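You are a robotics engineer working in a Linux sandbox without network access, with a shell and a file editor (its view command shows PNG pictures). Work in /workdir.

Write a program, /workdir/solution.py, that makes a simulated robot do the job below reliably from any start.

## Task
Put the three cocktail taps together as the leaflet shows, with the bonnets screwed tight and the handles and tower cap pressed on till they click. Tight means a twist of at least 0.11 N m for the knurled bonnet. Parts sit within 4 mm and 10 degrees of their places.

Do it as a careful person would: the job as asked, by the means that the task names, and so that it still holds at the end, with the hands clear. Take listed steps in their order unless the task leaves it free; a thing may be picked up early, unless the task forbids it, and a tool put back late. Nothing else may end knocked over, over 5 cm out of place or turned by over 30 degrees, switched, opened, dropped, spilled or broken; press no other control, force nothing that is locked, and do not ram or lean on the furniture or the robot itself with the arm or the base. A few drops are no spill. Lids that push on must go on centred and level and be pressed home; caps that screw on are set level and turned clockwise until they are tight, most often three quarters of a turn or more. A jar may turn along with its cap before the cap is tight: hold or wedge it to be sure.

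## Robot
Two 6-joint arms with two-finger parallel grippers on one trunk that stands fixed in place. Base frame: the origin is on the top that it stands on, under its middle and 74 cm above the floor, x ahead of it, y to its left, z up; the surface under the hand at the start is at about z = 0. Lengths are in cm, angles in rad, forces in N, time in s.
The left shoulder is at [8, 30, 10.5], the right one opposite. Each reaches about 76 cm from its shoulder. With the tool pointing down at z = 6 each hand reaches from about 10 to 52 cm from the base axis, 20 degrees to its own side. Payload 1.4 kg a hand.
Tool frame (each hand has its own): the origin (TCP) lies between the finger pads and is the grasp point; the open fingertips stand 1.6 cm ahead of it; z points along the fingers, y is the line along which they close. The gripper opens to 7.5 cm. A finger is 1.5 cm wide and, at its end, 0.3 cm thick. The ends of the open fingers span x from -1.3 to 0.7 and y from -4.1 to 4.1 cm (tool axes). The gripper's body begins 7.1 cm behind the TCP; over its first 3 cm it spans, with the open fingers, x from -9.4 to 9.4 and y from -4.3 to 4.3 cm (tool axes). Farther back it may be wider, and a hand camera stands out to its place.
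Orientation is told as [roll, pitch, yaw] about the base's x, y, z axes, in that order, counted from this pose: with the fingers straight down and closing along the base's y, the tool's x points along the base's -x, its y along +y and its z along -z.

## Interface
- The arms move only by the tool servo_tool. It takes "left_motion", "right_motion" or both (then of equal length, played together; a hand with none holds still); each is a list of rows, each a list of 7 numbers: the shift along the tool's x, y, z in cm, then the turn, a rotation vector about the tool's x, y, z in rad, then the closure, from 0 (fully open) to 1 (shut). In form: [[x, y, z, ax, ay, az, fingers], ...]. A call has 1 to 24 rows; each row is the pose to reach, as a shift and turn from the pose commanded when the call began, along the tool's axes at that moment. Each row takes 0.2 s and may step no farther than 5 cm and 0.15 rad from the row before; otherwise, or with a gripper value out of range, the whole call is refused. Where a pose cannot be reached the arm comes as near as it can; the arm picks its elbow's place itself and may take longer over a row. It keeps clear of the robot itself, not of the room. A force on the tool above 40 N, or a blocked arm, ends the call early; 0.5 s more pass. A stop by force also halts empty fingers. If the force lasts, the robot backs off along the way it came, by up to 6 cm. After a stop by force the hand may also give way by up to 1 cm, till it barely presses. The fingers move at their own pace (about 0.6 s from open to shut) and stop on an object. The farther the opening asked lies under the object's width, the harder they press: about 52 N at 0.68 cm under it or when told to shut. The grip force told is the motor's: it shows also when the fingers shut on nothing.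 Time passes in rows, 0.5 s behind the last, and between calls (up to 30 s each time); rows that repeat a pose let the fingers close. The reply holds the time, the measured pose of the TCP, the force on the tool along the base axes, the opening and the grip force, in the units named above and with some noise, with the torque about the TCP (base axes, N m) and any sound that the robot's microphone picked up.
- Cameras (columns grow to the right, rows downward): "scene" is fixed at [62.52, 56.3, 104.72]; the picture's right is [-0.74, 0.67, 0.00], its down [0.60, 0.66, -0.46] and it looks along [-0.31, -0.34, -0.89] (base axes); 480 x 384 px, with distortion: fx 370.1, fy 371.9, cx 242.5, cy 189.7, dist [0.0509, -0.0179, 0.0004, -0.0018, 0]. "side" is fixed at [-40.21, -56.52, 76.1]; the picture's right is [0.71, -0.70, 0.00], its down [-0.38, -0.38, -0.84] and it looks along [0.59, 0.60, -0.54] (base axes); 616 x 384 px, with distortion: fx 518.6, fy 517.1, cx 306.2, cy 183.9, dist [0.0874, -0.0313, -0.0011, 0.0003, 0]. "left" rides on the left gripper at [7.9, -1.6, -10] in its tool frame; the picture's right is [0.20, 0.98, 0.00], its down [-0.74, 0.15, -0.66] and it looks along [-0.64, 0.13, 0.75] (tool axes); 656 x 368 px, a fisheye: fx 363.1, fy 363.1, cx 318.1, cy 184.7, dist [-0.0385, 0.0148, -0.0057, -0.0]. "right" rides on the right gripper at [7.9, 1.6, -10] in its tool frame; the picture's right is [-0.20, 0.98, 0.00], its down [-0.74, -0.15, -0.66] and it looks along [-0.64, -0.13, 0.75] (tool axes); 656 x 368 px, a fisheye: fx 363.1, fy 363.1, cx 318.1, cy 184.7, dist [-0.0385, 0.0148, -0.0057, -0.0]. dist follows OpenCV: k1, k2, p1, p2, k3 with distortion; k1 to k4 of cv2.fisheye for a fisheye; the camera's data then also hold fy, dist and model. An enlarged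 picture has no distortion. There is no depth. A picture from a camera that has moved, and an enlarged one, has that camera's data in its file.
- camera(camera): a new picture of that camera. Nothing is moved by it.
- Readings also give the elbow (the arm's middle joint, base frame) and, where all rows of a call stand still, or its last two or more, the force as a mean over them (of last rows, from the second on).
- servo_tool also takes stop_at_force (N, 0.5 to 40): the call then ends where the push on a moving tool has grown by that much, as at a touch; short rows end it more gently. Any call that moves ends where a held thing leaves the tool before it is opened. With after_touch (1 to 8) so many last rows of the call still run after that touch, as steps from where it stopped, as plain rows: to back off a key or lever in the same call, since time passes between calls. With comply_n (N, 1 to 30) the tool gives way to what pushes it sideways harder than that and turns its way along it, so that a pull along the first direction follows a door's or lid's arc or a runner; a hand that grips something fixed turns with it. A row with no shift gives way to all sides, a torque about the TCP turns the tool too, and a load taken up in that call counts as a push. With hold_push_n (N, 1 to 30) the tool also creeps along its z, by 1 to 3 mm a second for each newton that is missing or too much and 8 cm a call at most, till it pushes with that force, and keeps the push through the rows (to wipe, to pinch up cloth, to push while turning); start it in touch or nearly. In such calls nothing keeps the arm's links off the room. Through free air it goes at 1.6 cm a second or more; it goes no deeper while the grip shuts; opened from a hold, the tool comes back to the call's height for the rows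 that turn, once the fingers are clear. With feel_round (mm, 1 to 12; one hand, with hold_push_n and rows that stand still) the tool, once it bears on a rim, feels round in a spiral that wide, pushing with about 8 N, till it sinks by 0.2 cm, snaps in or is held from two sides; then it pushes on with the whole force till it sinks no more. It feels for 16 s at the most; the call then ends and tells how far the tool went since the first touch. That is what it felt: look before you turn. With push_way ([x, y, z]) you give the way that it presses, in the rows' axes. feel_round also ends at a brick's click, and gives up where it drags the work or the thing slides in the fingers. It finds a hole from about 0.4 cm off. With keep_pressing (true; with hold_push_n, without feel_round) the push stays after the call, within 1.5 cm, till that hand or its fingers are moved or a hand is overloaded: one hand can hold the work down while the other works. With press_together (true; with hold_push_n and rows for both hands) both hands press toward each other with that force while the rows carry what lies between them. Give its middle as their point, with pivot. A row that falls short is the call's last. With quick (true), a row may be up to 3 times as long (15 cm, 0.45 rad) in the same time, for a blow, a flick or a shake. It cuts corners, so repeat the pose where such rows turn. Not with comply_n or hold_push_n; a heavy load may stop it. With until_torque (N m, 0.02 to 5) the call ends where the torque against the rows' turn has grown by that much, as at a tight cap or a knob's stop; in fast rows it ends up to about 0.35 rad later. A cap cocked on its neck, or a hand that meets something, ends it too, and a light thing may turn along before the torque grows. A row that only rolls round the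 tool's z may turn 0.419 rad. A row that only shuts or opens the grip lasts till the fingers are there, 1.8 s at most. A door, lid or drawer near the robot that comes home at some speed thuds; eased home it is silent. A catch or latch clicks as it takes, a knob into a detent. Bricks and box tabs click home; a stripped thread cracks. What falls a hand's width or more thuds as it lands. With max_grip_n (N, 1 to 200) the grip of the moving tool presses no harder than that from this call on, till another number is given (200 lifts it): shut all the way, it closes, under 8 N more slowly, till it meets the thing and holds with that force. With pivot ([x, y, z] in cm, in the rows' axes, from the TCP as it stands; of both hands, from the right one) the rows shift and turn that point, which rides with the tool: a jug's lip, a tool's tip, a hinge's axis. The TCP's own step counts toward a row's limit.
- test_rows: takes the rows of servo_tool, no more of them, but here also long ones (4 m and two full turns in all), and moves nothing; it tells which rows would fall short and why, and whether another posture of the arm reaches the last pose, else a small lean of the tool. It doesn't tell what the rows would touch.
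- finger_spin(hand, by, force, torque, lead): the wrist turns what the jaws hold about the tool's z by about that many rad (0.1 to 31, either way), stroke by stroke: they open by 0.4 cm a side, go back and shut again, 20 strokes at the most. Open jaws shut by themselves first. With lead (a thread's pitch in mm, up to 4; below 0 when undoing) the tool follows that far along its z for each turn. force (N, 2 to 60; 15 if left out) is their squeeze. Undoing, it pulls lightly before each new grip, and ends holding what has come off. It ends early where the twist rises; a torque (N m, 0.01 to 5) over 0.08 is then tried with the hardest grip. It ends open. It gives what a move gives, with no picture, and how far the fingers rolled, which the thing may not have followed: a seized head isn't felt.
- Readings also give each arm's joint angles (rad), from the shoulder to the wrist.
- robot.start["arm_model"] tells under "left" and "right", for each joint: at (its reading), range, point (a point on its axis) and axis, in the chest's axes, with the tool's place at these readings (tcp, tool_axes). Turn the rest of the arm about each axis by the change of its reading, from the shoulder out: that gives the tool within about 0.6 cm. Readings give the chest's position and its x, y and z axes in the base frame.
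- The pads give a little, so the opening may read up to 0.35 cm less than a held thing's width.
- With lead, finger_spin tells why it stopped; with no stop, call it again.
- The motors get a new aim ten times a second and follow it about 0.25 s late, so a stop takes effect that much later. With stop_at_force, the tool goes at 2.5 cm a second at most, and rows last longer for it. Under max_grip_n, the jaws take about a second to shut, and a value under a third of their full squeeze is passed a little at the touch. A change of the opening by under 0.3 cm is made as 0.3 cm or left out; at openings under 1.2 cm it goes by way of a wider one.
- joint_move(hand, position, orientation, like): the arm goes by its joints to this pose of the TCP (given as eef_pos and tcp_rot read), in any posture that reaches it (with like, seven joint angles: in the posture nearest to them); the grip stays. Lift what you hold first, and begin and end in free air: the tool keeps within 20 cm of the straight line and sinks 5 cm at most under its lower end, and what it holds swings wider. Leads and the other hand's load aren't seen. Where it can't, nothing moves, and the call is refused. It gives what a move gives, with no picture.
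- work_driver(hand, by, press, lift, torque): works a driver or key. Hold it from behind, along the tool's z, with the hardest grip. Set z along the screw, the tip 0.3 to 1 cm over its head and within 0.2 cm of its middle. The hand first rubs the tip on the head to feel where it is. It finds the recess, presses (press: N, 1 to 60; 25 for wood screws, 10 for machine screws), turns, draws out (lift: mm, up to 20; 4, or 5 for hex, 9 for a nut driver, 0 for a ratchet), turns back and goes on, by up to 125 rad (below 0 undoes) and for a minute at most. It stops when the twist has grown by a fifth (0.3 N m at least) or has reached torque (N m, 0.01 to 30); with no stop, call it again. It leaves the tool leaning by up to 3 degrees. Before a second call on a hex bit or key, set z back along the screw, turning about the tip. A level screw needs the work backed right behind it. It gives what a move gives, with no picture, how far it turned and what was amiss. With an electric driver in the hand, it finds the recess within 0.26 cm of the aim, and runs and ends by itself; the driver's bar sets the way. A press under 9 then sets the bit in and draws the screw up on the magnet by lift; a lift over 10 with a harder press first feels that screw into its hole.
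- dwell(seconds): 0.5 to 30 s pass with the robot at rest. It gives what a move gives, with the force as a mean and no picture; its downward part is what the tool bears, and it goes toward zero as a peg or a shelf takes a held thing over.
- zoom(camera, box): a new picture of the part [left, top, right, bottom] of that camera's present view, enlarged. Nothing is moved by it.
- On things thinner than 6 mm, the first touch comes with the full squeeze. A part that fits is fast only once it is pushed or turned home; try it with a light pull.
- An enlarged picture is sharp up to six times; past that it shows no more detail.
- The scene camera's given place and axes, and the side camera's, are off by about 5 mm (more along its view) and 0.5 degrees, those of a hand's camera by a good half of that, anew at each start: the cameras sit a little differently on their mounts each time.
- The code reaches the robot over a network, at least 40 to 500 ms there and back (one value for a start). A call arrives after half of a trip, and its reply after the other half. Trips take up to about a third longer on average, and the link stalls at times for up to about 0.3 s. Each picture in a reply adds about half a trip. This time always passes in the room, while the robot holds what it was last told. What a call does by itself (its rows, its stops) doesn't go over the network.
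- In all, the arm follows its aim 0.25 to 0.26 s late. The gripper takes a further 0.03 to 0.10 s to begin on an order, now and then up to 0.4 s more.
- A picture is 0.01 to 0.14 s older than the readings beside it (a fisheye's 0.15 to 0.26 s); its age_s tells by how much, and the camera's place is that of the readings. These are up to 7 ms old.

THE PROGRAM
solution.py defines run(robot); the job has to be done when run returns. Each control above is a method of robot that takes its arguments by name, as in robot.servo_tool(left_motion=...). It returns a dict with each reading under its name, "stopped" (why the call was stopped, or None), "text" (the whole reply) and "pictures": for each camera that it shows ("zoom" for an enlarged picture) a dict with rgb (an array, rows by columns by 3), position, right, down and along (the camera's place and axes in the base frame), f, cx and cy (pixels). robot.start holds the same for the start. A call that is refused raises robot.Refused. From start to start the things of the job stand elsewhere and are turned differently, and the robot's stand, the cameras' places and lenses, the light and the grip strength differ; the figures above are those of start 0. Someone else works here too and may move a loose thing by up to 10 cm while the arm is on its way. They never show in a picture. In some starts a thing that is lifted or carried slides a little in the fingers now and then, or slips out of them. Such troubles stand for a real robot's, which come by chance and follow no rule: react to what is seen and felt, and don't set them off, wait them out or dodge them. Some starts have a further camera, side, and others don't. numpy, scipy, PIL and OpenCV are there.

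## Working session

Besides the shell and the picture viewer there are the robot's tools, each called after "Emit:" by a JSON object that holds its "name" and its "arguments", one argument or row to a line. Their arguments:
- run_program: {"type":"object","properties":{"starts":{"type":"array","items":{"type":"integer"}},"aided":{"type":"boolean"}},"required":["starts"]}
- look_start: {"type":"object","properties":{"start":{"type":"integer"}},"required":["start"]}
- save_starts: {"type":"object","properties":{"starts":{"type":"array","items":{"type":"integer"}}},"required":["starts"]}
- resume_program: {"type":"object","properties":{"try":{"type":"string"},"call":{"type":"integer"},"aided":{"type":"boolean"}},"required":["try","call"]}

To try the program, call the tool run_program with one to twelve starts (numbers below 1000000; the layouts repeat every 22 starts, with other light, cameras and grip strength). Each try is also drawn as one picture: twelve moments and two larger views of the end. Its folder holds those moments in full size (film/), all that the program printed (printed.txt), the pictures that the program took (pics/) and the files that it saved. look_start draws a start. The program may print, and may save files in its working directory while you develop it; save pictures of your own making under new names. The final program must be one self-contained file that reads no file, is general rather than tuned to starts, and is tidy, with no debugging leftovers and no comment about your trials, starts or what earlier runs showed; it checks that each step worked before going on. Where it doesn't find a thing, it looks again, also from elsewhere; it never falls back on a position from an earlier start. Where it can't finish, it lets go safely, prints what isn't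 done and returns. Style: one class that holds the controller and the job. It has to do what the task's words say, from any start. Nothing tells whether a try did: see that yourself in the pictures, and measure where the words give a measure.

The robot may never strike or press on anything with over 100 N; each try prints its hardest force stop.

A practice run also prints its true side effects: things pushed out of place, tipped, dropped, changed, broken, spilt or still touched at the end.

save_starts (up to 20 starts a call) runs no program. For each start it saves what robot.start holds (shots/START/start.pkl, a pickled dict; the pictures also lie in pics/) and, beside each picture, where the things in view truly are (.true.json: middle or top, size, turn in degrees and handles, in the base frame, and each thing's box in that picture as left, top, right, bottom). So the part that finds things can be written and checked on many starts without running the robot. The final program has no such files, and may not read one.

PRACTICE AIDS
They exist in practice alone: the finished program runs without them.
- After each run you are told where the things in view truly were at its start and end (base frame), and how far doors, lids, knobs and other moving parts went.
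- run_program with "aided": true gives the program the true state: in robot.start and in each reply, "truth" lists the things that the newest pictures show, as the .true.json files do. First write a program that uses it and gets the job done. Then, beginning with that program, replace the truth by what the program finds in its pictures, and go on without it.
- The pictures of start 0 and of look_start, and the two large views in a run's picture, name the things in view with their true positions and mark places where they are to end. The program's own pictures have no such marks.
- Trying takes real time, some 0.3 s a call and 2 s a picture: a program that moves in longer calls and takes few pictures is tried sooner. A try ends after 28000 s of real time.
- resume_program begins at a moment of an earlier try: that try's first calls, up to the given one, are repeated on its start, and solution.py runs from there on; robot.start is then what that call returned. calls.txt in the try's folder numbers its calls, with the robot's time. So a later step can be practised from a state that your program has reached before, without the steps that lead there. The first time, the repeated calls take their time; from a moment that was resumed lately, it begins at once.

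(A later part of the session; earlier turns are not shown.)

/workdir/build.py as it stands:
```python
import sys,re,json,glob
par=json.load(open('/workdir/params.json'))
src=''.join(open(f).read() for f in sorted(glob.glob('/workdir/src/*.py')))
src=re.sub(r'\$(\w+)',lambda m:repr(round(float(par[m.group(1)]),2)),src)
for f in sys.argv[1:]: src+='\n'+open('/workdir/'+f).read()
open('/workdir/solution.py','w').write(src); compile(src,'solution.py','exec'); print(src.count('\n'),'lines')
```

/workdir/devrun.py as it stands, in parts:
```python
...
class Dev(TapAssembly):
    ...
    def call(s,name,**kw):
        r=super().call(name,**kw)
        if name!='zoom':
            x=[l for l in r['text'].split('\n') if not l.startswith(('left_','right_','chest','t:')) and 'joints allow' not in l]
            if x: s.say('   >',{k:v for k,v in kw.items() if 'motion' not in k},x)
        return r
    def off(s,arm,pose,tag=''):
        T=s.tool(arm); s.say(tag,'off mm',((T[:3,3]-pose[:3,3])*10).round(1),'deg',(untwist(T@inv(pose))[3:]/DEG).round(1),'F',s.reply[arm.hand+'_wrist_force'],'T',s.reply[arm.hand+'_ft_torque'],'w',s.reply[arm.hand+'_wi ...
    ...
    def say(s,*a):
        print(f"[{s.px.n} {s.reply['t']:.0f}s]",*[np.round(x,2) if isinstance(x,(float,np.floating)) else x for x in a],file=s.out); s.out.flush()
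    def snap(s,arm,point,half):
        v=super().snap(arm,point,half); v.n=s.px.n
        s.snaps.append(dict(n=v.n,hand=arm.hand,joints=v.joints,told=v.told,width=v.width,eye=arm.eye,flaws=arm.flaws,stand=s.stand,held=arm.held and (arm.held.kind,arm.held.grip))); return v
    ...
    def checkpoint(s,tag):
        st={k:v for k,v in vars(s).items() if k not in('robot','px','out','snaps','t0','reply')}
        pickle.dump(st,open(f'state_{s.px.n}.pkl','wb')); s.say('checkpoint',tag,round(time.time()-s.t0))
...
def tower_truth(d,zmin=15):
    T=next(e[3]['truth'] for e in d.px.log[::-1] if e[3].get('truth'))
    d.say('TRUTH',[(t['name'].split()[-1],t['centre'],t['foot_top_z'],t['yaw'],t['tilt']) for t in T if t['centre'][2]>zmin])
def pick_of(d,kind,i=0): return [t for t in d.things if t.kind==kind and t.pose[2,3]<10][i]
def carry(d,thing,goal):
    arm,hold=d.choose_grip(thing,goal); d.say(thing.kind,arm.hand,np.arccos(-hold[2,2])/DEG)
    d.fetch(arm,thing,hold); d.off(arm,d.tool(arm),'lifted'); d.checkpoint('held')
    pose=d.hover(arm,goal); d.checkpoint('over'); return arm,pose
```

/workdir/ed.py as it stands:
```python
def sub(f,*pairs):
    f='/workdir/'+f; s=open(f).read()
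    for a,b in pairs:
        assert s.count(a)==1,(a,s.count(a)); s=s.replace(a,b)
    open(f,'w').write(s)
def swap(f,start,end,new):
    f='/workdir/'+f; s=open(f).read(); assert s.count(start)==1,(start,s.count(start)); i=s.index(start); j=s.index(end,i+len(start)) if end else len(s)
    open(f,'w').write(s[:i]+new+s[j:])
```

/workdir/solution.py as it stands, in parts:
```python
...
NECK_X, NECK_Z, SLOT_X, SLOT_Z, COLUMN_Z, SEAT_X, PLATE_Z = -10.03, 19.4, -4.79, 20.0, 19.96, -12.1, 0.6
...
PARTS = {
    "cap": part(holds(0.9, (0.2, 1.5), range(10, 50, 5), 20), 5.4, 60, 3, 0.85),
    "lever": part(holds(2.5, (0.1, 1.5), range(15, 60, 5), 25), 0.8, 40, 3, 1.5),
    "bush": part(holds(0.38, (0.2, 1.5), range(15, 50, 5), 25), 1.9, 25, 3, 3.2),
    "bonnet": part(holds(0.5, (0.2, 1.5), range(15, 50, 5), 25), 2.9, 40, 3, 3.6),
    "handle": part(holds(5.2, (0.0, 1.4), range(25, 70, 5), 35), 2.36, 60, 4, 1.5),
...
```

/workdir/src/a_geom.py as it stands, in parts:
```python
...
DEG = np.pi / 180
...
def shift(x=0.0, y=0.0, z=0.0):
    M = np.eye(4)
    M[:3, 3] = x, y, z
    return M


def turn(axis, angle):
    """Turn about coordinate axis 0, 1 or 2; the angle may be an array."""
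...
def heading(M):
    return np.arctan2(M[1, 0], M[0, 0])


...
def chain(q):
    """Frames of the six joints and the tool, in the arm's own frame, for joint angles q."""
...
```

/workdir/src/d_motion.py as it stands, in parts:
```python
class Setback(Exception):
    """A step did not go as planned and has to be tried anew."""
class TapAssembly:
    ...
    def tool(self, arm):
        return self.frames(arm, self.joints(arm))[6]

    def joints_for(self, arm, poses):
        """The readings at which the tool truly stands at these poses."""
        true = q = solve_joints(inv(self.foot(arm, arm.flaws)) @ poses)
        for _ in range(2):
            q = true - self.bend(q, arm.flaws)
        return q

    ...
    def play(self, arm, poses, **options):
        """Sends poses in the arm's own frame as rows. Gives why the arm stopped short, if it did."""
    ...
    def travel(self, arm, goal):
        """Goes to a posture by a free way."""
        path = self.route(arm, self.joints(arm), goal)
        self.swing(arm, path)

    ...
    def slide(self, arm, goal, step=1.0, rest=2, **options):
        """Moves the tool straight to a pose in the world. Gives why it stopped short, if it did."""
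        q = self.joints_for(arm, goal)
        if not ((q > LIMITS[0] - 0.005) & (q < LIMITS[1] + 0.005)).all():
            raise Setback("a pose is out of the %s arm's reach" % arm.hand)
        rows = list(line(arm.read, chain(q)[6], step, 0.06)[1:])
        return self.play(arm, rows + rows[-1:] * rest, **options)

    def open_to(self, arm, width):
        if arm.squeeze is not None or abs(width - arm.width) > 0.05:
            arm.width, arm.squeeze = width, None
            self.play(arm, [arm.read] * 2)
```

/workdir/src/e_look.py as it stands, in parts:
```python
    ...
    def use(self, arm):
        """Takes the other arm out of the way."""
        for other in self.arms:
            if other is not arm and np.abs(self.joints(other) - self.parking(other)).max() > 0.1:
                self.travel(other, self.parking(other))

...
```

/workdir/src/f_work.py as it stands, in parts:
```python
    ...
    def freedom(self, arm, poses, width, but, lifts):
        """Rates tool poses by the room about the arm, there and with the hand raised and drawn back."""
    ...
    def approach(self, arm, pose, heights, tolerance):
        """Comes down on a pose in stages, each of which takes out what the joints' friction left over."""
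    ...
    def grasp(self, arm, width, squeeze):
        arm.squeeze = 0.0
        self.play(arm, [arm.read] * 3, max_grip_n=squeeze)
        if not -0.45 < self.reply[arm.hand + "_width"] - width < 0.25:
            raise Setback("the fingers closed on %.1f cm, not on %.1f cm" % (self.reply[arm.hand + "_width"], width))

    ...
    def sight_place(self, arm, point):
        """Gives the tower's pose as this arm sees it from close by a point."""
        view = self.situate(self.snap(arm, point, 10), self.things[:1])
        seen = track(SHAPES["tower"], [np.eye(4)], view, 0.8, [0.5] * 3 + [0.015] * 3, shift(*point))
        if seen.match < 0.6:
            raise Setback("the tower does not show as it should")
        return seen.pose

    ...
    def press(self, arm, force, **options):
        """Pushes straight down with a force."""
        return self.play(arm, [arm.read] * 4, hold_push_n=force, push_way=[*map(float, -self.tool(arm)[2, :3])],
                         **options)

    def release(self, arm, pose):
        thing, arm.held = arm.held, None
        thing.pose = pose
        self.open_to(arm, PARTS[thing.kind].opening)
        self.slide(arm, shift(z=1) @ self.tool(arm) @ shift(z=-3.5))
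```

View /workdir/view/a.png

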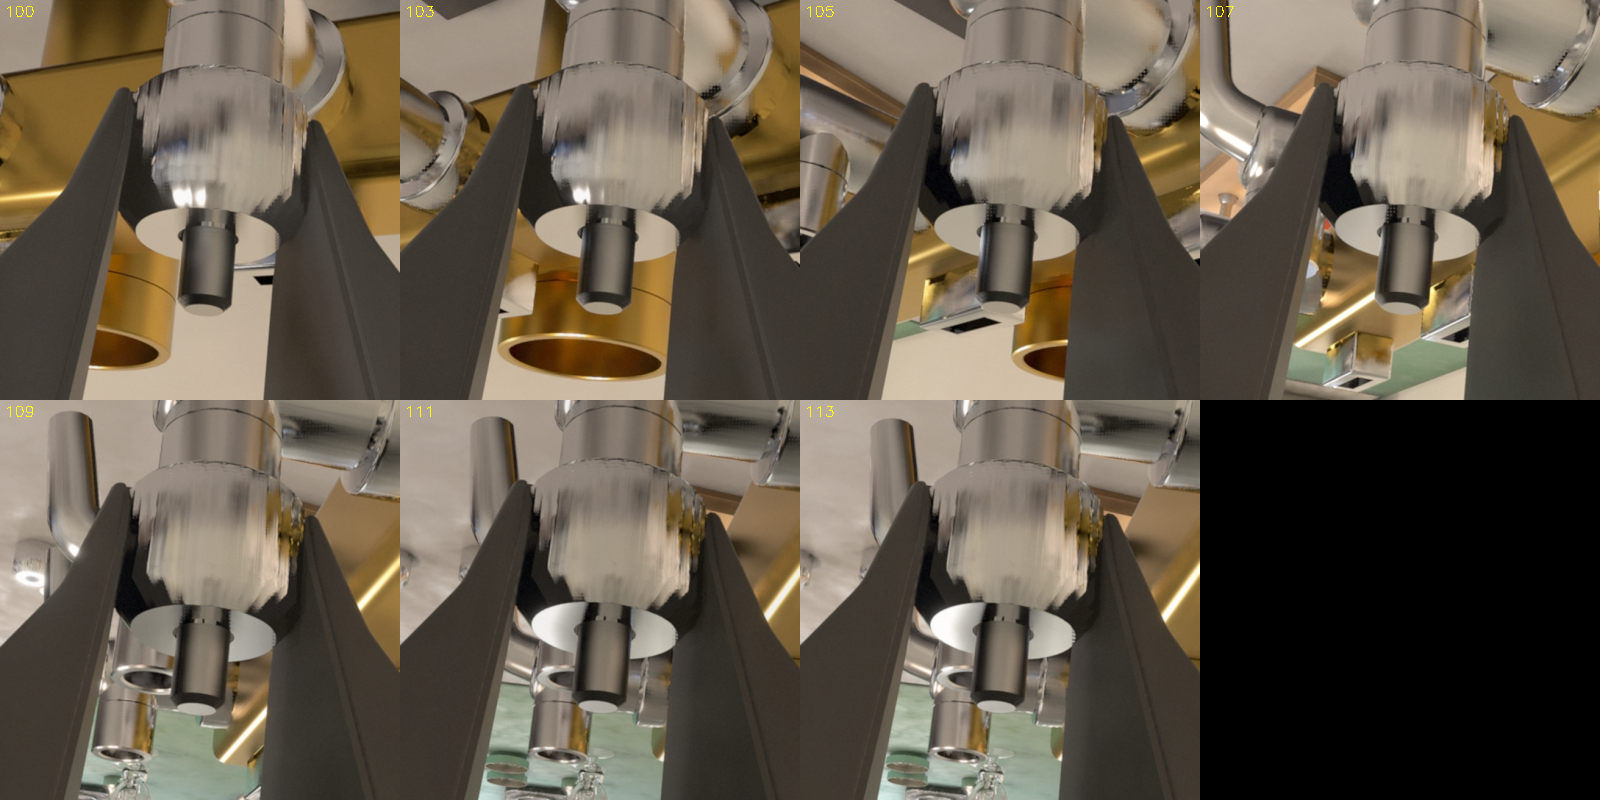

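```bash
cd /workdir; cat >> src/f_work.py <<'E'

    def choose_stroke(self, thing):
        """The arm and the tool poses, 5 degrees apart, of the longest clockwise stroke on a thing."""
        options = []
        for arm, (cost, hold) in product(self.arms, PARTS[thing.kind].holds):
            poses = shift(*thing.pose[:3, 3]) @ turn(2, -np.arange(-36, 72) * 5 * DEG) @ hold
            free = self.freedom(arm, poses, PARTS[thing.kind].opening, [thing], [(0, 0), (1.5, 0)]) > 1.6
            ends = np.flatnonzero(np.diff(np.r_[False, free, False])).reshape(-1, 2)
            options += [(min(b - a, 20) - 10 * cost + (b - a) / 10, arm, poses[a:b]) for a, b in ends if b - a > 5]
        if not options:
            raise Setback("no arm can turn the %s" % thing.kind)
        _, arm, poses = max(options, key=lambda option: option[0])
        spare = max(len(poses) - 20, 0) // 2
        return arm, poses[spare:spare + 20]

    def follow(self, arm, poses, **options):
        """Moves the tool through poses in the world."""
        return self.play(arm, list(chain(self.joints_for(arm, poses))[6]), **options)
E
cat > x2.py <<'E'
STATE=(15,101)
def bt(d):
    return [(t['centre'],t['yaw'],t['tilt']) for t in d.px.log[-1][3]['truth'] if 'bonnet' in t['name'] and t['centre'][2]>15]
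def experiment(d):
    goal=shift(NECK_X,7.8,19.1); arm=d.arms[0]; thing=arm.held
    d.release(arm,goal); d.say(bt(d))
    arm,poses=d.choose_stroke(thing); d.say(arm.hand,len(poses),np.arccos(-poses[0][2,2])/DEG,heading(poses[0])/DEG+180)
    d.use(arm); d.open_to(arm,5.1)
    d.travel(arm,d.joints_for(arm,shift(z=1.5)@poses[0]))
    W=d.sight_place(arm,goal[:3,3]); poses=W@poses
    for s in range(7):
        d.approach(arm,poses[0],(0,),.1); d.checkpoint('stroke')
        d.grasp(arm,2.9,25)
        for k in range(0,len(poses)-2,2):
            st=d.follow(arm,poses[[k+1,k+2,k+2,k+2]],hold_push_n=3,push_way=[*map(float,-d.tool(arm)[2,:3])]); d.off(arm,poses[k+2],str(bt(d)))
        d.snap(arm,goal[:3,3]+1*Z,3)
        d.open_to(arm,5.1); d.slide(arm,poses[k+2]); d.follow(arm,poses[k+1::-1])
E
python3 - <<'E'
from ed import *
sub('devrun.py',("if 'motion' not in k}","if 'motion' not in k and k!='push_way'}"))
E
python3 build.py devrun.py x2.py
```

```text
1155 lines
```

Emit:
{"name": "resume_program", "arguments": {
  "try": "015_start6",
  "call": 101,
  "aided": true
}}

```text
start 6: the program ran to its end; ended at 392 s after 118 calls; force stops 0; side effects: none; picture: runs/016_start6/film.png
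truly, at the start (base frame, cm): drip tray middle [22.4, 43.2, 1.1], turned -107.0 degrees; drip grate middle [37.2, 42.0, 1.6], turned -97.0 degrees; negroni badge middle [40.6, -21.6, 4.7], turned -99.0 degrees; valve lever middle [36.5, -13.9, 2.8], turned -99.0 degrees; nylon bush middle [29.1, -11.8, 0.5], turned -92.0 degrees; spritz badge middle [39.5, -28.5, 4.7], turned -99.0 degrees; valve lever middle [35.4, -20.8, 2.8], turned -99.0 degrees; nylon bush middle [12.0, -11.4, 0.5], turned -74.0 degrees; mojito badge middle [41.7, -14.7, 4.7], turned -99.0 degrees; valve lever middle [34.4, -27.7, 2.8], turned -99.0 degrees; nylon bush middle [24.8, -26.9, 0.5], turned -80.0 degrees; tower cap middle [48.1, 35.6, 1.5], turned -78.0 degrees; knurled bonnet middle [15.3, -6.5, 1.1], turned -101.0 degrees; tap handle middle [46.8, -15.5, 5.5], turned -99.0 degrees; knurled bonnet middle [17.1, -24.2, 1.1], turned -96.0 degrees; tap handle middle [45.7, -22.4, 5.5], turned -99.0 degrees
truly, at the end (base frame, cm): drip tray middle [22.4, 43.2, 1.1], turned -107.0 degrees; drip grate middle [37.2, 42.0, 1.6], turned -97.0 degrees; negroni badge middle [40.6, -21.6, 4.7], turned -99.0 degrees; valve lever middle [29.3, 18.3, 20.1], turned -69.0 degrees; nylon bush middle [29.3, 18.3, 19.9], turned -57.0 degrees; spritz badge middle [39.5, -28.5, 4.7], turned -99.0 degrees; valve lever middle [35.5, -20.8, 2.8], turned -99.0 degrees; nylon bush middle [12.0, -11.4, 0.5], turned -74.0 degrees; mojito badge middle [41.7, -14.7, 4.7], turned -99.0 degrees; valve lever middle [34.4, -27.7, 2.8], turned -99.0 degrees; nylon bush middle [24.8, -26.9, 0.5], turned -80.0 degrees; tower cap middle [48.1, 35.6, 1.5], turned -78.0 degrees; knurled bonnet middle [29.3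, 18.3, 19.9], turned 36.0 degrees; tap handle middle [46.8, -15.5, 5.5], turned -99.0 degrees; knurled bonnet middle [17.1, -24.2, 1.1], turned -96.0 degrees; tap handle middle [45.7, -22.4, 5.5], turned -99.0 degrees
calls 219 real 168
```

```bash
cd /workdir; cat $(ls -d runs/* | tail -1)/log.txt | cut -c1-200
```

```text
[104 216s] [([29.3, 18.3, 20.2], -48.0, 0)]
[104 216s] left 20 25.0 20.0
[106 219s] sight_place match 0.8 362 moved mm [ 1.6  0.6 -0.7] deg [0.3 0.3 0.1]
[108 223s] approach off mm [ 0.  -0.4  0.3] deg [0.1 0.1 0.1] F [-0.4, 1.0, -1.4] T [-0.04, 0.05, -0.01] w 5.13 0.1
[108 223s] checkpoint stroke 9
[110 226s] [([29.3, 18.3, 20.1], -58.0, 0)] off mm [ 0.2  0.9 -0.7] deg [ 0.2 -0.3  0.6] F [-1.6, 1.7, 2.9] T [-0.06, -0.03, 0.07] w 2.77 23.2
[111 228s] [([29.3, 18.3, 20.1], -69.0, 0)] off mm [ 0.2  0.8 -0.7] deg [-0.1 -0.  -0.3] F [-1.1, -1.8, 5.8] T [0.21, 0.0, 0.02] w 2.77 23.0
[112 229s] [([29.3, 18.3, 20.1], -78.0, 0)] off mm [ 0.1 -0.1 -0.9] deg [0.2 0.1 0.3] F [-2.4, 0.6, 3.7] T [-0.01, 0.01, 0.03] w 2.77 23.4
[113 230s] [([29.3, 18.3, 20.1], -89.0, 0)] off mm [ 0.2  0.1 -1. ] deg [ 0.2  0.3 -0.1] F [-1.0, -0.4, 6.9] T [0.03, -0.06, 0.06] w 2.77 22.8
[114 232s] [([29.3, 18.3, 20.1], -99.0, 0)] off mm [-0.2 -0.2 -0.9] deg [-0.4 -0.4  0.2] F [0.7, -0.7, 7.3] T [0.06, 0.22, 0.02] w 2.77 22.7
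[115 233s] [([29.3, 18.3, 20.1], -109.0, 0)] off mm [-0.2 -0.4 -1.1] deg [-0.   0.1  0.1] F [-0.8, -0.2, 9.6] T [0.08, 0.15, 0.08] w 2.77 23.0
[116 234s] [([29.3, 18.3, 20.1], -120.0, 0)] off mm [-0.2 -0.8 -1.2] deg [-0.3  0.  -0.2] F [-1.2, -0.1, 8.1] T [0.08, 0.12, 0.09] w 2.75 23.4
[117 236s] [([29.3, 18.3, 20.1], -129.0, 0)] off mm [-0.4 -1.  -1.3] deg [-0.5 -0.2  0.1] F [-0.1, 0.1, 10.7] T [0.06, 0.3, 0.06] w 2.75 22.6
[118 237s] [([29.3, 18.3, 20.1], -140.0, 0)] off mm [-0.1 -0.6 -1.2] deg [-0.2  0.1 -0.1] F [0.9, -1.0, 10.3] T [0.11, 0.27, 0.06] w 2.75 23.0
[125 248s] approach off mm [ 0.   0.6 -0.5] deg [0.1 0.1 0.1] F [-1.6, 1.2, -1.5] T [-0.01, 0.01, 0.01] w 5.07 0.1
[125 248s] checkpoint stroke 29
[127 252s] [([29.3, 18.3, 20.1], -148.0, 0)] off mm [ 0.6  1.1 -1.1] deg [-0.  -0.8  0.6] F [0.0, -2.3, 7.6] T [0.17, 0.12, 0.08] w 2.77 22.9
[128 253s] [([29.3, 18.3, 20.1], -159.0, 0)] off mm [ 0.6  0.2 -1.4] deg [ 0.3 -0.1  0.2] F [0.1, -0.7, 7.4] T [-0.01, 0.15, 0.07] w 2.77 23.7
[129 255s] [([29.3, 18.3, 20.1], -170.0, 0)] off mm [ 0.4  0.1 -1.5] deg [ 0.1 -0.1 -0.2] F [-2.7, 0.8, 3.6] T [-0.01, -0.1, 0.06] w 2.77 23.4
[130 256s] [([29.3, 18.3, 20.1], -179.0, 0)] off mm [ 0.3 -0.2 -1.4] deg [0.2 0.1 0.3] F [-1.8, -0.5, 2.1] T [0.04, -0.23, 0.1] w 2.77 24.1
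[131 258s] [([29.3, 18.3, 20.1], 170.0, 0)] off mm [ 0.1 -0.6 -1.5] deg [-0.5 -0.1 -0.4] F [-0.9, -0.9, 5.8] T [0.22, -0.05, 0.08] w 2.77 23.1
[132 259s] [([29.3, 18.3, 20.1], 161.0, 0)] off mm [-0.2 -0.9 -1.7] deg [-0.3 -0.1  0.4] F [0.2, 0.5, 8.9] T [0.04, 0.07, 0.05] w 2.77 23.9
[133 260s] [([29.3, 18.3, 20.1], 150.0, 0)] off mm [-0.2 -0.8 -1.9] deg [-0.1  0.2 -0.3] F [0.4, -1.7, 8.8] T [0.18, 0.04, 0.09] w 2.79 23.3
[134 262s] [([29.3, 18.3, 20.1], 140.0, 0)] off mm [-0.5 -1.  -1.8] deg [-0.4 -0.1  0.2] F [0.1, -0.9, 9.0] T [0.06, 0.17, 0.03] w 2.77 23.7
[135 263s] [([29.3, 18.3, 20.1], 129.0, 0)] off mm [-0.2 -1.  -1.8] deg [-0.2  0.1 -0.3] F [0.2, -2.3, 8.3] T [0.11, 0.15, 0.04] w 2.77 23.8
[141 273s] approach off mm [0.8 0.2 0.5] deg [ 0.1 -0.1  0.1] F [-0.3, -0.8, 2.2] T [0.01, -0.03, -0.01] w 5.07 0.1
[141 273s] checkpoint stroke 52
[143 276s] [([29.3, 18.3, 20.1], 119.0, 0)] off mm [ 0.3  1.2 -0.1] deg [ 0.  -0.4  1. ] F [-2.1, -1.2, 3.1] T [0.03, 0.01, 0.07] w 2.75 24.7
[144 278s] [([29.3, 18.3, 20.1], 108.0, 0)] off mm [-0.2 -0.2 -0.4] deg [ 0.2 -0.2  0.1] F [0.2, -0.2, 5.8] T [-0.25, 0.04, 0.07] w 2.75 24.0
[145 279s] [([29.3, 18.3, 20.1], 97.0, 0)] off mm [ 0.1  0.4 -0.4] deg [-0.1  0.3 -0.6] F [-2.2, 0.6, 1.8] T [0.15, -0.16, 0.04] w 2.75 23.7
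[146 280s] [([29.3, 18.3, 20.1], 88.0, 0)] off mm [-0.2 -0.  -0.4] deg [-0.1 -0.   0.3] F [-1.2, -0.2, 3.4] T [0.1, -0.09, 0.04] w 2.75 24.6
[147 282s] [([29.3, 18.3, 20.1], 77.0, 0)] off mm [ 0.2 -0.3 -0.8] deg [-0.3 -0.3  0.1] F [-3.9, 0.5, 4.1] T [0.07, -0.06, 0.04] w 2.75 24.3
[148 283s] [([29.3, 18.3, 20.1], 67.0, 0)] off mm [-0.1 -1.  -0.8] deg [0.  0.1 0.2] F [-0.6, 0.0, 9.3] T [0.08, 0.12, 0.07] w 2.75 24.2
[149 284s] [([29.3, 18.3, 20.0], 57.0, 0)] off mm [-0.2 -0.5 -1. ] deg [-0.2  0.2 -0.1] F [-0.5, -0.5, 9.7] T [0.06, 0.15, 0.07] w 2.75 24.2
[150 286s] [([29.3, 18.3, 20.0], 47.0, 0)] off mm [-0.2 -0.7 -0.9] deg [-0.   0.2 -0.3] F [0.9, 0.0, 9.5] T [0.04, 0.2, 0.07] w 2.75 23.4
[151 287s] [([29.3, 18.3, 20.0], 37.0, 0)] off mm [-0.4 -0.6 -0.7] deg [-0.2  0.  -0. ] F [1.2, -1.2, 9.7] T [0.13, 0.14, 0.02] w 2.75 23.8
[157 297s] approach off mm [ 0.  -0.2  0.5] deg [0.1 0.1 0.1] F [0.3, 0.3, 0.3] T [0.02, 0.0, -0.03] w 5.07 0.1
[157 297s] checkpoint stroke 76
[159 301s] [([29.3, 18.3, 20.0], 26.0, 0)] off mm [-0.1  0.8 -0.5] deg [ 0.3 -0.2  0.8] F [-2.1, 0.2, 1.9] T [-0.02, -0.17, 0.09] w 2.75 24.9
[160 302s] [([29.3, 18.3, 20.0], 15.0, 0)] off mm [-0.5  0.1 -0.7] deg [-0.   0.1 -0.6] F [-3.4, 1.2, 2.0] T [-0.13, -0.15, 0.05] w 2.75 24.8
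[161 304s] [([29.3, 18.3, 20.0], 6.0, 0)] off mm [-0.4  0.5 -0.7] deg [-0.1  0.   0.2] F [-1.6, 0.1, 0.1] T [0.01, -0.02, 0.06] w 2.75 25.5
[162 305s] [([29.3, 18.3, 20.0], -4.0, 0)] off mm [-0.4  0.1 -0.8] deg [-0.   0.2  0.1] F [-1.9, 0.5, 3.1] T [0.16, 0.03, 0.05] w 2.75 25.1
[163 306s] [([29.3, 18.3, 20.0], -14.0, 0)] off mm [-0.3 -0.4 -0.9] deg [0.2 0.2 0.1] F [-3.7, 1.2, 3.1] T [-0.09, -0.11, 0.03] w 2.75 24.3
[164 308s] [([29.3, 18.3, 20.0], -24.0, 0)] off mm [-0.7 -0.5 -0.7] deg [-0.  -0.1  0.2] F [-3.4, 0.7, 0.0] T [-0.12, -0.17, 0.09] w 2.75 25.6
[165 309s] [([29.3, 18.3, 20.0], -35.0, 0)] off mm [-0.3 -0.  -1.4] deg [-0.4  0.2 -0.4] F [-4.6, 2.1, 5.2] T [0.0, -0.23, 0.05] w 2.75 25.0
[166 310s] [([29.3, 18.3, 20.0], -44.0, 0)] off mm [-0.7 -0.5 -1.2] deg [-0.1  0.1  0.3] F [-2.3, 2.3, 7.3] T [-0.02, 0.15, 0.01] w 2.75 25.4
[167 312s] [([29.3, 18.3, 20.0], -55.0, 0)] off mm [-0.3 -0.1 -1.3] deg [-0.2  0.3 -0.2] F [-3.1, 0.0, 11.5] T [0.14, -0.12, 0.01] w 2.75 25.0
[172 320s] approach off mm [0.4 0.2 0.3] deg [ 0.  -0.1 -0.2] F [-1.5, 1.2, -1.4] T [-0.03, 0.02, 0.0] w 5.07 0.0
[172 320s] checkpoint stroke 99
[174 324s] [([29.3, 18.3, 20.0], -64.0, 0)] off mm [0.4 0.9 0.1] deg [ 0.3 -0.5  0.7] F [-2.2, 1.1, 0.7] T [-0.01, -0.07, 0.07] w 2.75 24.5
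[175 325s] [([29.3, 18.3, 20.0], -75.0, 0)] off mm [0.3 0.5 0.1] deg [ 0.3 -0.1  0.2] F [-2.3, 0.6, -0.1] T [-0.12, -0.2, 0.07] w 2.75 24.6
[176 327s] [([29.3, 18.3, 20.0], -85.0, 0)] off mm [ 0.1  0.2 -0.1] deg [-0.1 -0.3 -0.5] F [-2.9, 0.2, 0.7] T [0.03, -0.21, 0.03] w 2.75 24.7
[177 328s] [([29.3, 18.3, 20.0], -95.0, 0)] off mm [ 0.2 -0.1 -0.4] deg [ 0.1  0.2 -0.1] F [-2.6, 0.6, 2.9] T [0.11, -0.17, 0.07] w 2.75 24.6
[178 330s] [([29.3, 18.3, 20.0], -104.0, 0)] off mm [-0.1 -0.5 -0.3] deg [ 0.  -0.2  0.6] F [0.2, 0.6, 6.1] T [0.03, 0.06, 0.04] w 2.75 24.8
[179 331s] [([29.3, 18.3, 20.0], -115.0, 0)] off mm [-0.3 -0.5 -0.5] deg [-0.1  0.  -0.1] F [0.1, 0.9, 7.3] T [0.0, 0.13, 0.08] w 2.75 25.3
[180 332s] [([29.3, 18.3, 20.0], -125.0, 0)] off mm [-0.1 -0.6 -0.6] deg [-0.5  0.2 -0.3] F [-1.5, -0.5, 9.8] T [0.18, 0.02, 0.06] w 2.75 24.3
[181 334s] [([29.3, 18.3, 20.0], -135.0, 0)] off mm [-0.2 -0.9 -0.7] deg [-0.2  0.2 -0. ] F [0.1, -0.2, 11.6] T [0.05, 0.14, 0.01] w 2.75 24.4
[182 335s] [([29.3, 18.3, 20.0], -145.0, 0)] off mm [-0.3 -0.9 -0.7] deg [-0.2  0.1 -0.2] F [0.4, -0.4, 10.4] T [0.09, 0.19, 0.07] w 2.75 24.3
[187 343s] approach off mm [ 0.2 -0.7 -0.1] deg [-0.   0.  -0.1] F [1.0, -0.4, -0.2] T [-0.02, -0.03, -0.02] w 5.07 0.0
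[187 343s] checkpoint stroke 122
[189 347s] [([29.3, 18.3, 20.0], -154.0, 0)] off mm [-0.4  0.8 -0.3] deg [ 0.1 -0.2  0.7] F [0.8, -1.0, 5.4] T [0.04, 0.14, 0.08] w 2.75 25.4
[190 348s] [([29.3, 18.3, 20.0], -165.0, 0)] off mm [-0.2  0.8 -0.7] deg [ 0.2 -0.   0.1] F [-2.0, -1.2, 8.0] T [0.1, 0.13, 0.08] w 2.75 25.1
[191 350s] [([29.3, 18.3, 20.0], -175.0, 0)] off mm [-0.3  0.4 -0.5] deg [ 0.   0.3 -0. ] F [0.0, -1.0, 5.4] T [0.13, 0.06, 0.06] w 2.75 25.0
[192 351s] [([29.3, 18.3, 19.9], 175.0, 0)] off mm [-0.3  0.3 -0.8] deg [-0.2  0.  -0.3] F [-3.6, 1.0, 1.9] T [0.15, -0.18, 0.05] w 2.75 25.3
[193 352s] [([29.3, 18.3, 19.9], 165.0, 0)] off mm [-0.5 -0.1 -1. ] deg [-0.1 -0.1  0.4] F [-2.7, 0.3, 3.9] T [0.1, -0.02, 0.03] w 2.75 24.7
[194 354s] [([29.3, 18.3, 19.9], 155.0, 0)] off mm [-0.7 -0.5 -1.2] deg [-0.  -0.2 -0.2] F [-3.8, 1.6, 5.5] T [-0.1, -0.17, 0.06] w 2.75 25.3
[195 355s] [([29.3, 18.3, 19.9], 145.0, 0)] off mm [-0.1 -0.3 -1.2] deg [0.3 0.4 0.2] F [-4.2, 1.1, 5.4] T [-0.01, -0.2, 0.07] w 2.75 25.3
[196 357s] [([29.3, 18.3, 19.9], 135.0, 0)] off mm [-0.4 -0.4 -1.1] deg [-0.3  0.2 -0.2] F [-0.8, -1.0, 9.6] T [0.13, 0.17, 0.04] w 2.75 25.3
[197 358s] [([29.3, 18.3, 19.9], 126.0, 0)] off mm [-0.4 -0.6 -1.2] deg [-0.   0.1  0.4] F [-2.7, 0.1, 5.2] T [0.06, 0.04, 0.08] w 2.75 24.9
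[205 370s] approach off mm [ 0.8 -0.3  1. ] deg [ 0.2 -0.2  0.1] F [-1.9, 0.1, -1.3] T [0.0, 0.0, -0.02] w 5.07 0.1
[205 370s] checkpoint stroke 146
[207 374s] [([29.3, 18.3, 19.9], 116.0, 0)] off mm [1.4 1.3 0.5] deg [ 0.2 -0.7  0.5] F [-1.3, -0.2, 1.5] T [0.09, -0.11, 0.07] w 2.75 25.0
[208 375s] [([29.3, 18.3, 19.9], 106.0, 0)] off mm [1.2 0.4 0.3] deg [ 0.2 -0.2  0.2] F [-2.9, 0.7, -0.5] T [-0.06, -0.13, 0.07] w 2.74 24.8
[209 376s] [([29.3, 18.3, 19.9], 95.0, 0)] off mm [1.1 0.2 0.2] deg [-0.1 -0.3 -0.5] F [-2.2, -0.6, 0.3] T [0.23, -0.21, 0.05] w 2.75 24.8
[210 378s] [([29.3, 18.3, 19.9], 86.0, 0)] off mm [ 0.9 -0.6  0.1] deg [ 0.1 -0.1  0.3] F [-1.7, 1.1, 1.2] T [-0.02, -0.17, 0.05] w 2.74 24.6
[211 379s] [([29.3, 18.3, 19.9], 76.0, 0)] off mm [ 0.6 -0.8 -0.1] deg [-0.3 -0.4 -0.2] F [-1.3, -0.1, 3.1] T [0.18, -0.11, 0.11] w 2.74 24.5
[212 380s] [([29.3, 18.3, 19.9], 66.0, 0)] off mm [ 0.1 -1.6 -0.3] deg [-0.2 -0.2  0. ] F [-1.6, -0.1, 5.8] T [0.03, 0.1, 0.07] w 2.74 24.3
[213 382s] [([29.3, 18.3, 19.9], 57.0, 0)] off mm [ 0.3 -1.3 -0.2] deg [-0.5  0.   0.3] F [-1.7, -0.3, 5.3] T [-0.05, 0.08, 0.05] w 2.74 24.9
[214 383s] [([29.3, 18.3, 19.9], 46.0, 0)] off mm [ 0.1 -1.4 -0.2] deg [-0.5  0.  -0.2] F [-1.6, -0.9, 5.6] T [0.08, 0.05, 0.04] w 2.74 24.1
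[215 385s] [([29.3, 18.3, 19.9], 36.0, 0)] off mm [ 0.  -1.2 -0.3] deg [-0.4  0.2 -0.5] F [-2.4, -1.2, 5.6] T [0.02, -0.27, 0.08] w 2.74 24.5
```

```bash
cd /workdir; cat > x2.py <<'E'
STATE=(16,205)
def bt(d):
    return [(t['centre'][2],t['yaw']) for t in d.px.log[-1][3]['truth'] if 'bonnet' in t['name'] and t['centre'][2]>15]
def experiment(d):
    goal=shift(NECK_X,7.8,19.1); arm=d.arms[0]; thing=[t for t in d.things if t.kind=='bonnet' and t.pose[2,3]>15][0]
    arm,poses=d.choose_stroke(thing); poses=shift(.16,.06,-.07-.2)@poses
    for s in range(14):
        d.approach(arm,poses[0],(0,),.1); d.checkpoint('stroke')
        d.grasp(arm,2.9,25)
        st=d.follow(arm,poses[[*range(1,20),19,19]],hold_push_n=3,push_way=[*map(float,-d.tool(arm)[2,:3])],until_torque=.15); d.off(arm,poses[-1],str(bt(d)))
        if st: break
        d.open_to(arm,5.1); d.follow(arm,poses[18::-1]); poses=shift(z=-.04)@poses
    d.checkpoint('tight')
    d.snap(arm,goal[:3,3]+1*Z,3)
    for k in range(6):
        c=shift(*(d.tool(arm)@shift(.2,0,1.5))[:3,3]); T=d.tool(arm)
        d.follow(arm,np.array([c@turn(2,-3*DEG)@inv(c)@T]*4)); d.off(arm,poses[-1],str(bt(d)))
E
python3 build.py devrun.py x2.py
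```

```text
1155 lines
```

Emit:
{"name": "resume_program", "arguments": {
  "try": "016_start6",
  "call": 205,
  "aided": true
}}

```text
start 6: the program ran to its end; ended at 469 s after 39 calls; force stops 0; side effects: taps bonnet1 is still touched; picture: runs/017_start6/film.png
truly, at the start (base frame, cm): drip tray middle [22.4, 43.2, 1.1], turned -107.0 degrees; drip grate middle [37.2, 42.0, 1.6], turned -97.0 degrees; negroni badge middle [40.6, -21.6, 4.7], turned -99.0 degrees; valve lever middle [36.5, -13.9, 2.8], turned -99.0 degrees; nylon bush middle [29.1, -11.8, 0.5], turned -92.0 degrees; spritz badge middle [39.5, -28.5, 4.7], turned -99.0 degrees; valve lever middle [35.4, -20.8, 2.8], turned -99.0 degrees; nylon bush middle [12.0, -11.4, 0.5], turned -74.0 degrees; mojito badge middle [41.7, -14.7, 4.7], turned -99.0 degrees; valve lever middle [34.4, -27.7, 2.8], turned -99.0 degrees; nylon bush middle [24.8, -26.9, 0.5], turned -80.0 degrees; tower cap middle [48.1, 35.6, 1.5], turned -78.0 degrees; knurled bonnet middle [15.3, -6.5, 1.1], turned -101.0 degrees; tap handle middle [46.8, -15.5, 5.5], turned -99.0 degrees; knurled bonnet middle [17.1, -24.2, 1.1], turned -96.0 degrees; tap handle middle [45.7, -22.4, 5.5], turned -99.0 degrees
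truly, at the end (base frame, cm): drip tray middle [22.4, 43.2, 1.1], turned -107.0 degrees; drip grate middle [37.2, 42.0, 1.6], turned -97.0 degrees; negroni badge middle [40.6, -21.6, 4.7], turned -99.0 degrees; valve lever middle [29.3, 18.3, 20.1], turned -69.0 degrees; nylon bush middle [29.3, 18.3, 19.9], turned -57.0 degrees; spritz badge middle [39.5, -28.5, 4.7], turned -99.0 degrees; valve lever middle [35.5, -20.8, 2.8], turned -99.0 degrees; nylon bush middle [12.0, -11.4, 0.5], turned -74.0 degrees; mojito badge middle [41.7, -14.7, 4.7], turned -99.0 degrees; valve lever middle [34.4, -27.7, 2.8], turned -99.0 degrees; nylon bush middle [24.8, -26.9, 0.5], turned -80.0 degrees; tower cap middle [48.1, 35.6, 1.5], turned -78.0 degrees; knurled bonnet middle [29.3, 18.3, 19.7], turned -49.0 degrees; tap handle middle [46.8, -15.5, 5.5], turned -99.0 degrees; knurled bonnet middle [17.1, -24.2, 1.1], turned -96.0 degrees; tap handle middle [45.7, -22.4, 5.5], turned -99.0 degrees
calls 244 real 88
```

```bash
cd /workdir; cat $(ls -d runs/* | tail -1)/log.txt | grep -v 'approach' | cut -c1-250
```

```text
[208 373s] checkpoint stroke 2
[210 381s] [(19.9, 31.0)] off mm [-0.6 -1.3 -0.6] deg [-0.3 -0.1  0.7] F [-0.7, 1.1, 8.5] T [-0.05, -0.1, 0.05] w 2.75 24.6
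[213 388s] checkpoint stroke 15
[215 396s] [(19.8, -61.0)] off mm [-1.3 -0.7 -0.9] deg [-0.2 -0.2  0.9] F [0.0, 0.0, 9.2] T [0.03, 0.11, 0.03] w 2.77 23.2
[219 404s] checkpoint stroke 30
[221 412s] [(19.8, -154.0)] off mm [-0.4 -0.6 -0.9] deg [-0.5 -0.2  0.9] F [-2.9, 0.2, 3.4] T [0.03, -0.05, 0.06] w 2.77 23.2
[224 420s] checkpoint stroke 44
[226 429s] [(19.8, 113.0)] off mm [-0.8 -0.6 -1.4] deg [-0.2 -0.2  0.9] F [0.1, 0.2, 8.8] T [-0.04, 0.02, 0.04] w 2.81 23.4
[230 437s] checkpoint stroke 58
[232 447s] [(19.7, 20.0)] off mm [-0.9 -0.6 -0.5] deg [-0.2 -0.3  0.8] F [-1.3, 0.2, 7.3] T [-0.05, -0.02, 0.08] w 2.81 24.0
[235 454s] checkpoint stroke 72
[237 461s]    > {'hold_push_n': 3, 'until_torque': 0.15} ['stopped in row 13 (left hand): the torque grew by the amount asked; the commanded pose is now the measured one']
[237 461s] [(19.7, -39.0)] off mm [-2.9 -1.8 -0.1] deg [-0.3 -0.  35.3] F [0.5, -0.5, 1.6] T [0.09, -0.11, -0.14] w 2.82 23.8
[237 461s] checkpoint tight 79
[239 462s] [(19.7, -41.0)] off mm [-2.6 -1.3 -0.1] deg [-0.5  0.  33.6] F [-2.8, -1.1, 0.4] T [0.18, -0.18, 0.18] w 2.82 23.2
[240 464s] [(19.7, -43.0)] off mm [-2.5 -1.7 -0.1] deg [-0.4  0.3 31. ] F [-2.4, -0.4, 0.3] T [0.16, -0.21, 0.23] w 2.82 23.4
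[241 465s] [(19.7, -46.0)] off mm [-2.4 -1.6 -0.1] deg [-0.4  0.2 28.2] F [-2.3, -0.2, -0.6] T [0.09, -0.18, 0.23] w 2.82 23.8
[242 466s] [(19.7, -49.0)] off mm [-2.2 -1.5  0.2] deg [-0.5  0.3 24.9] F [-4.4, -0.7, 0.1] T [0.11, -0.19, 0.27] w 2.82 23.4
[243 468s] [(19.7, -49.0)] off mm [-2.  -1.   0.2] deg [-0.1  0.4 22.3] F [-3.5, -0.1, 0.4] T [0.06, -0.21, 0.24] w 2.81 23.4
[244 469s] [(19.7, -49.0)] off mm [-2.3 -1.  -0.1] deg [-0.3  0.  19.5] F [-0.2, -1.3, 3.8] T [0.01, -0.01, 0.22] w 2.81 23.2
```

```bash
cd /workdir; cat > x2.py <<'E'
STATE=(17,237)
def tt(d,name):
    return [(t['centre'],t['yaw'],t['tilt']) for t in d.px.log[-1][3]['truth'] if name in t['name'] and t['centre'][2]>15]
def put(d,thing,goal,name,force):
    arm,pose=carry(d,thing,goal); pt=goal[:3,3]+2*Z
    d.snap(arm,pt,3.5)
    d.slide(arm,shift(z=-.3)@pose,step=.25,stop_at_force=8); d.off(arm,pose,'down'+str(tt(d,name)))
    if d.tool(arm)[2,3]-pose[2,3]>PARTS[thing.kind].depth-.3: d.press(arm,8,feel_round=3); d.off(arm,pose,'felt'+str(tt(d,name)))
    d.snap(arm,pt,3.5); d.checkpoint('down')
    for f in force: d.press(arm,f); d.off(arm,pose,'pressed %d '%f+str(tt(d,name)))
    d.slide(arm,shift(z=.2)@d.tool(arm)); d.release(arm,goal); d.snap(arm,pt,5); d.sight_place(arm,pt); tower_truth(d); d.checkpoint('done')
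def experiment(d):
    arm=d.arms[0]; thing=[t for t in d.things if t.kind=='bonnet' and t.pose[2,3]>15][0]; arm.held=thing
    d.release(arm,shift(NECK_X,7.8,18.6)); d.snap(arm,(NECK_X,7.8,20),2.5); d.sight_place(arm,(NECK_X,7.8,20))
    put(d,pick_of(d,'cap'),shift(0,0,COLUMN_Z-.85),'cap',(10,16,22,28))
    put(d,pick_of(d,'red'),shift(SLOT_X,7.8,SLOT_Z-1.3),'negroni',(8,))
    put(d,pick_of(d,'handle'),shift(NECK_X,7.8,20.9),'handle',(10,16,22,28))
E
python3 build.py devrun.py x2.py
```

```text
1155 lines
```

Emit:
{"name": "resume_program", "arguments": {
  "try": "017_start6",
  "call": 237,
  "aided": true
}}

```text
start 6: the program ran to its end; ended at 505 s after 32 calls; force stops 0; side effects: none; picture: runs/018_start6/film.png
truly, at the start (base frame, cm): drip tray middle [22.4, 43.2, 1.1], turned -107.0 degrees; drip grate middle [37.2, 42.0, 1.6], turned -97.0 degrees; negroni badge middle [40.6, -21.6, 4.7], turned -99.0 degrees; valve lever middle [36.5, -13.9, 2.8], turned -99.0 degrees; nylon bush middle [29.1, -11.8, 0.5], turned -92.0 degrees; spritz badge middle [39.5, -28.5, 4.7], turned -99.0 degrees; valve lever middle [35.4, -20.8, 2.8], turned -99.0 degrees; nylon bush middle [12.0, -11.4, 0.5], turned -74.0 degrees; mojito badge middle [41.7, -14.7, 4.7], turned -99.0 degrees; valve lever middle [34.4, -27.7, 2.8], turned -99.0 degrees; nylon bush middle [24.8, -26.9, 0.5], turned -80.0 degrees; tower cap middle [48.1, 35.6, 1.5], turned -78.0 degrees; knurled bonnet middle [15.3, -6.5, 1.1], turned -101.0 degrees; tap handle middle [46.8, -15.5, 5.5], turned -99.0 degrees; knurled bonnet middle [17.1, -24.2, 1.1], turned -96.0 degrees; tap handle middle [45.7, -22.4, 5.5], turned -99.0 degrees
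truly, at the end (base frame, cm): drip tray middle [22.4, 43.2, 1.1], turned -107.0 degrees; drip grate middle [37.2, 42.0, 1.6], turned -97.0 degrees; negroni badge middle [40.6, -21.6, 4.7], turned -99.0 degrees; valve lever middle [29.3, 18.3, 20.1], turned -69.0 degrees; spritz badge middle [39.5, -28.5, 4.7], turned -99.0 degrees; valve lever middle [35.5, -20.8, 2.8], turned -99.0 degrees; nylon bush middle [12.0, -11.4, 0.5], turned -74.0 degrees; mojito badge middle [41.7, -14.7, 4.7], turned -99.0 degrees; valve lever middle [34.4, -27.7, 2.8], turned -99.0 degrees; nylon bush middle [24.8, -26.9, 0.5], turned -80.0 degrees; tower cap middle [39.3, 10.5, 20.5], turned -60.0 degrees; knurled bonnet middle [29.3, 18.3, 19.7], turned -40.0 degrees; tap handle middle [46.8, -15.5, 5.5], turned -99.0 degrees; knurled bonnet middle [17.1, -24.2, 1.1], turned -96.0 degrees; tap handle middle [45.7, -22.4, 5.5], turned -99.0 degrees; knurled bonnet middle [23.5, -22.4, 1.1], turned -72.0 degrees
,'red'),shift(SLOT_X,7.8,SLOT_Z-1.3),'negroni',(8,))
    ~~~^^^^^^^^^^^^^^^^^^^^^^^^^^^^^^^^^^^^^^^^^^^^^^^^^^^^^^^^^^^^^^^^
  File "solution.py", line 1143, in put
    arm,pose=carry(d,thing,goal); pt=goal[:3,3]+2*Z
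             ~~~~~^^^^^^^^^^^^^^
  File "solution.py", line 1135, in carry
    arm,hold=d.choose_grip(thing,goal); d.say(thing.kind,arm.hand,np.arccos(-hold[2,2])/DEG)
             ~~~~~~~~~~~~~^^^^^^^^^^^^
  File "solution.py", line 956, in choose_grip
    raise Setback("no arm can carry the %s to its place" % thing.kind)
<run_path>.Setback: no arm can carry the red to its place

calls 269 real 43
```

```bash
cd /workdir; cat $(ls -d runs/* | tail -1)/log.txt | cut -c1-330; python3 show.py c5 w380
```

```text
[242 465s] sight_place match 0.8 664 moved mm [ 1.7  0.4 -0.4] deg [0.1 0.  0.3]
[242 465s] cap left 45.0
[245 472s] inspect match 0.76 275 moved mm [-3.3  2.6  0.5] deg [ 0.1 -0.3 -0. ]
[249 479s] approach off mm [0.1 0.6 0.2] deg [ 0.  -0.   0.1] F [-1.8, -0.3, 0.5] T [0.0, 0.0, -0.02] w 7.5 0.0
[251 482s] lifted off mm [0. 0. 0.] deg [ 0. -0.  0.] F [0.1, 0.0, -2.7] T [-0.01, -0.03, -0.02] w 5.29 50.9
[251 482s] checkpoint held 16
[253 487s] measure_grip match 0.64 375 moved mm [1.9 1.5 0.8] deg [-0.1  1.9  0.2]
[255 490s] sight_place match 0.73 216 moved mm [ 0.2  1.2 -0. ] deg [ 0.2 -0.2  0.3]
[257 492s] approach off mm [-0.4 -0.3 10.9] deg [ 0.1  0.  -0. ] F [1.7, -2.0, 0.4] T [0.0, 0.06, -0.02] w 5.29 51.6
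[257 492s] checkpoint over 29
[259 495s] down[([39.3, 10.5, 20.7], -60.0, 3)] off mm [1.3 0.8 0.5] deg [-0.1 -0.9  0.4] F [0.0, -0.7, 3.7] T [-0.03, 0.13, -0.02] w 5.29 50.8
[260 495s] checkpoint down 33
[261 496s] pressed 10 [([39.3, 10.5, 20.6], -60.0, 4)] off mm [ 1.8  2.1 -1.1] deg [-0.2 -1.7  0.5] F [-4.9, -0.7, 10.7] T [0.08, 0.22, 0.0] w 5.29 51.3
[262 498s] pressed 16 [([39.3, 10.5, 20.6], -60.0, 4)] off mm [ 1.9  2.1 -2.3] deg [-0.2 -2.4  0.6] F [-8.5, -0.1, 15.7] T [0.05, 0.24, 0.03] w 5.29 51.0
[263 499s]    > {'hold_push_n': 22} ['heard: snap']
[263 499s] pressed 22 [([39.3, 10.5, 20.5], -60.0, 0)] off mm [ 3.3  2.  -7.1] deg [ 0.3 -3.   0.3] F [-11.6, -4.2, 20.4] T [0.85, 0.34, 0.57] w 5.3 50.9
[264 500s] pressed 28 [([39.3, 10.5, 20.5], -60.0, 0)] off mm [  2.6   2.2 -11.7] deg [ 0.7 -3.8  0.3] F [-16.3, -3.0, 25.3] T [0.64, 0.15, 0.38] w 5.3 51.4
[269 505s] sight_place match 0.71 286 moved mm [-0.3  1.1  0.3] deg [ 0.3 -0.2  0.3]
[269 505s] TRUTH [('lever', [29.3, 18.3, 20.1], [17.8, 22.4], -69.0, 0), ('cap', [39.3, 10.5, 20.5], [19.0, 21.9], -60.0, 0), ('bonnet', [29.3, 18.3, 19.7], [18.6, 20.8], -40.0, 0)]
[269 505s] checkpoint done 43
[269 505s] Traceback (most recent call last):
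  File "solution.py", line 1126, in run
    try: experiment(d)
         ~~~~~~~~~~^^^
  File "solution.py", line 1154, in experiment
    put(d,pick_of(d,'red'),shift(SLOT_X,7.8,SLOT_Z-1.3),'negroni',(8,))
    ~~~^^^^^^^^^^^^^^^^^^^^^^^^^^^^^^^^^^^^^^^^^^^^^^^^^^^^^^^^^^^^^^^^
  File "solution.py", line 1143, in put
    arm,pose=carry(d,thing,goal); pt=goal[:3,3]+2*Z
             ~~~~~^^^^^^^^^^^^^^
  File "solution.py", line 1135, in carry
    arm,hold=d.choose_grip(thing,goal); d.say(thing.kind,arm.hand,np.arccos(-hold[2,2])/DEG)
             ~~~~~~~~~~~~~^^^^^^^^^^^^
  File "solution.py", line 956, in choose_grip
    raise Setback("no arm can carry the %s to its place" % thing.kind)
<run_path>.Setback: no arm can carry the red to its place
```

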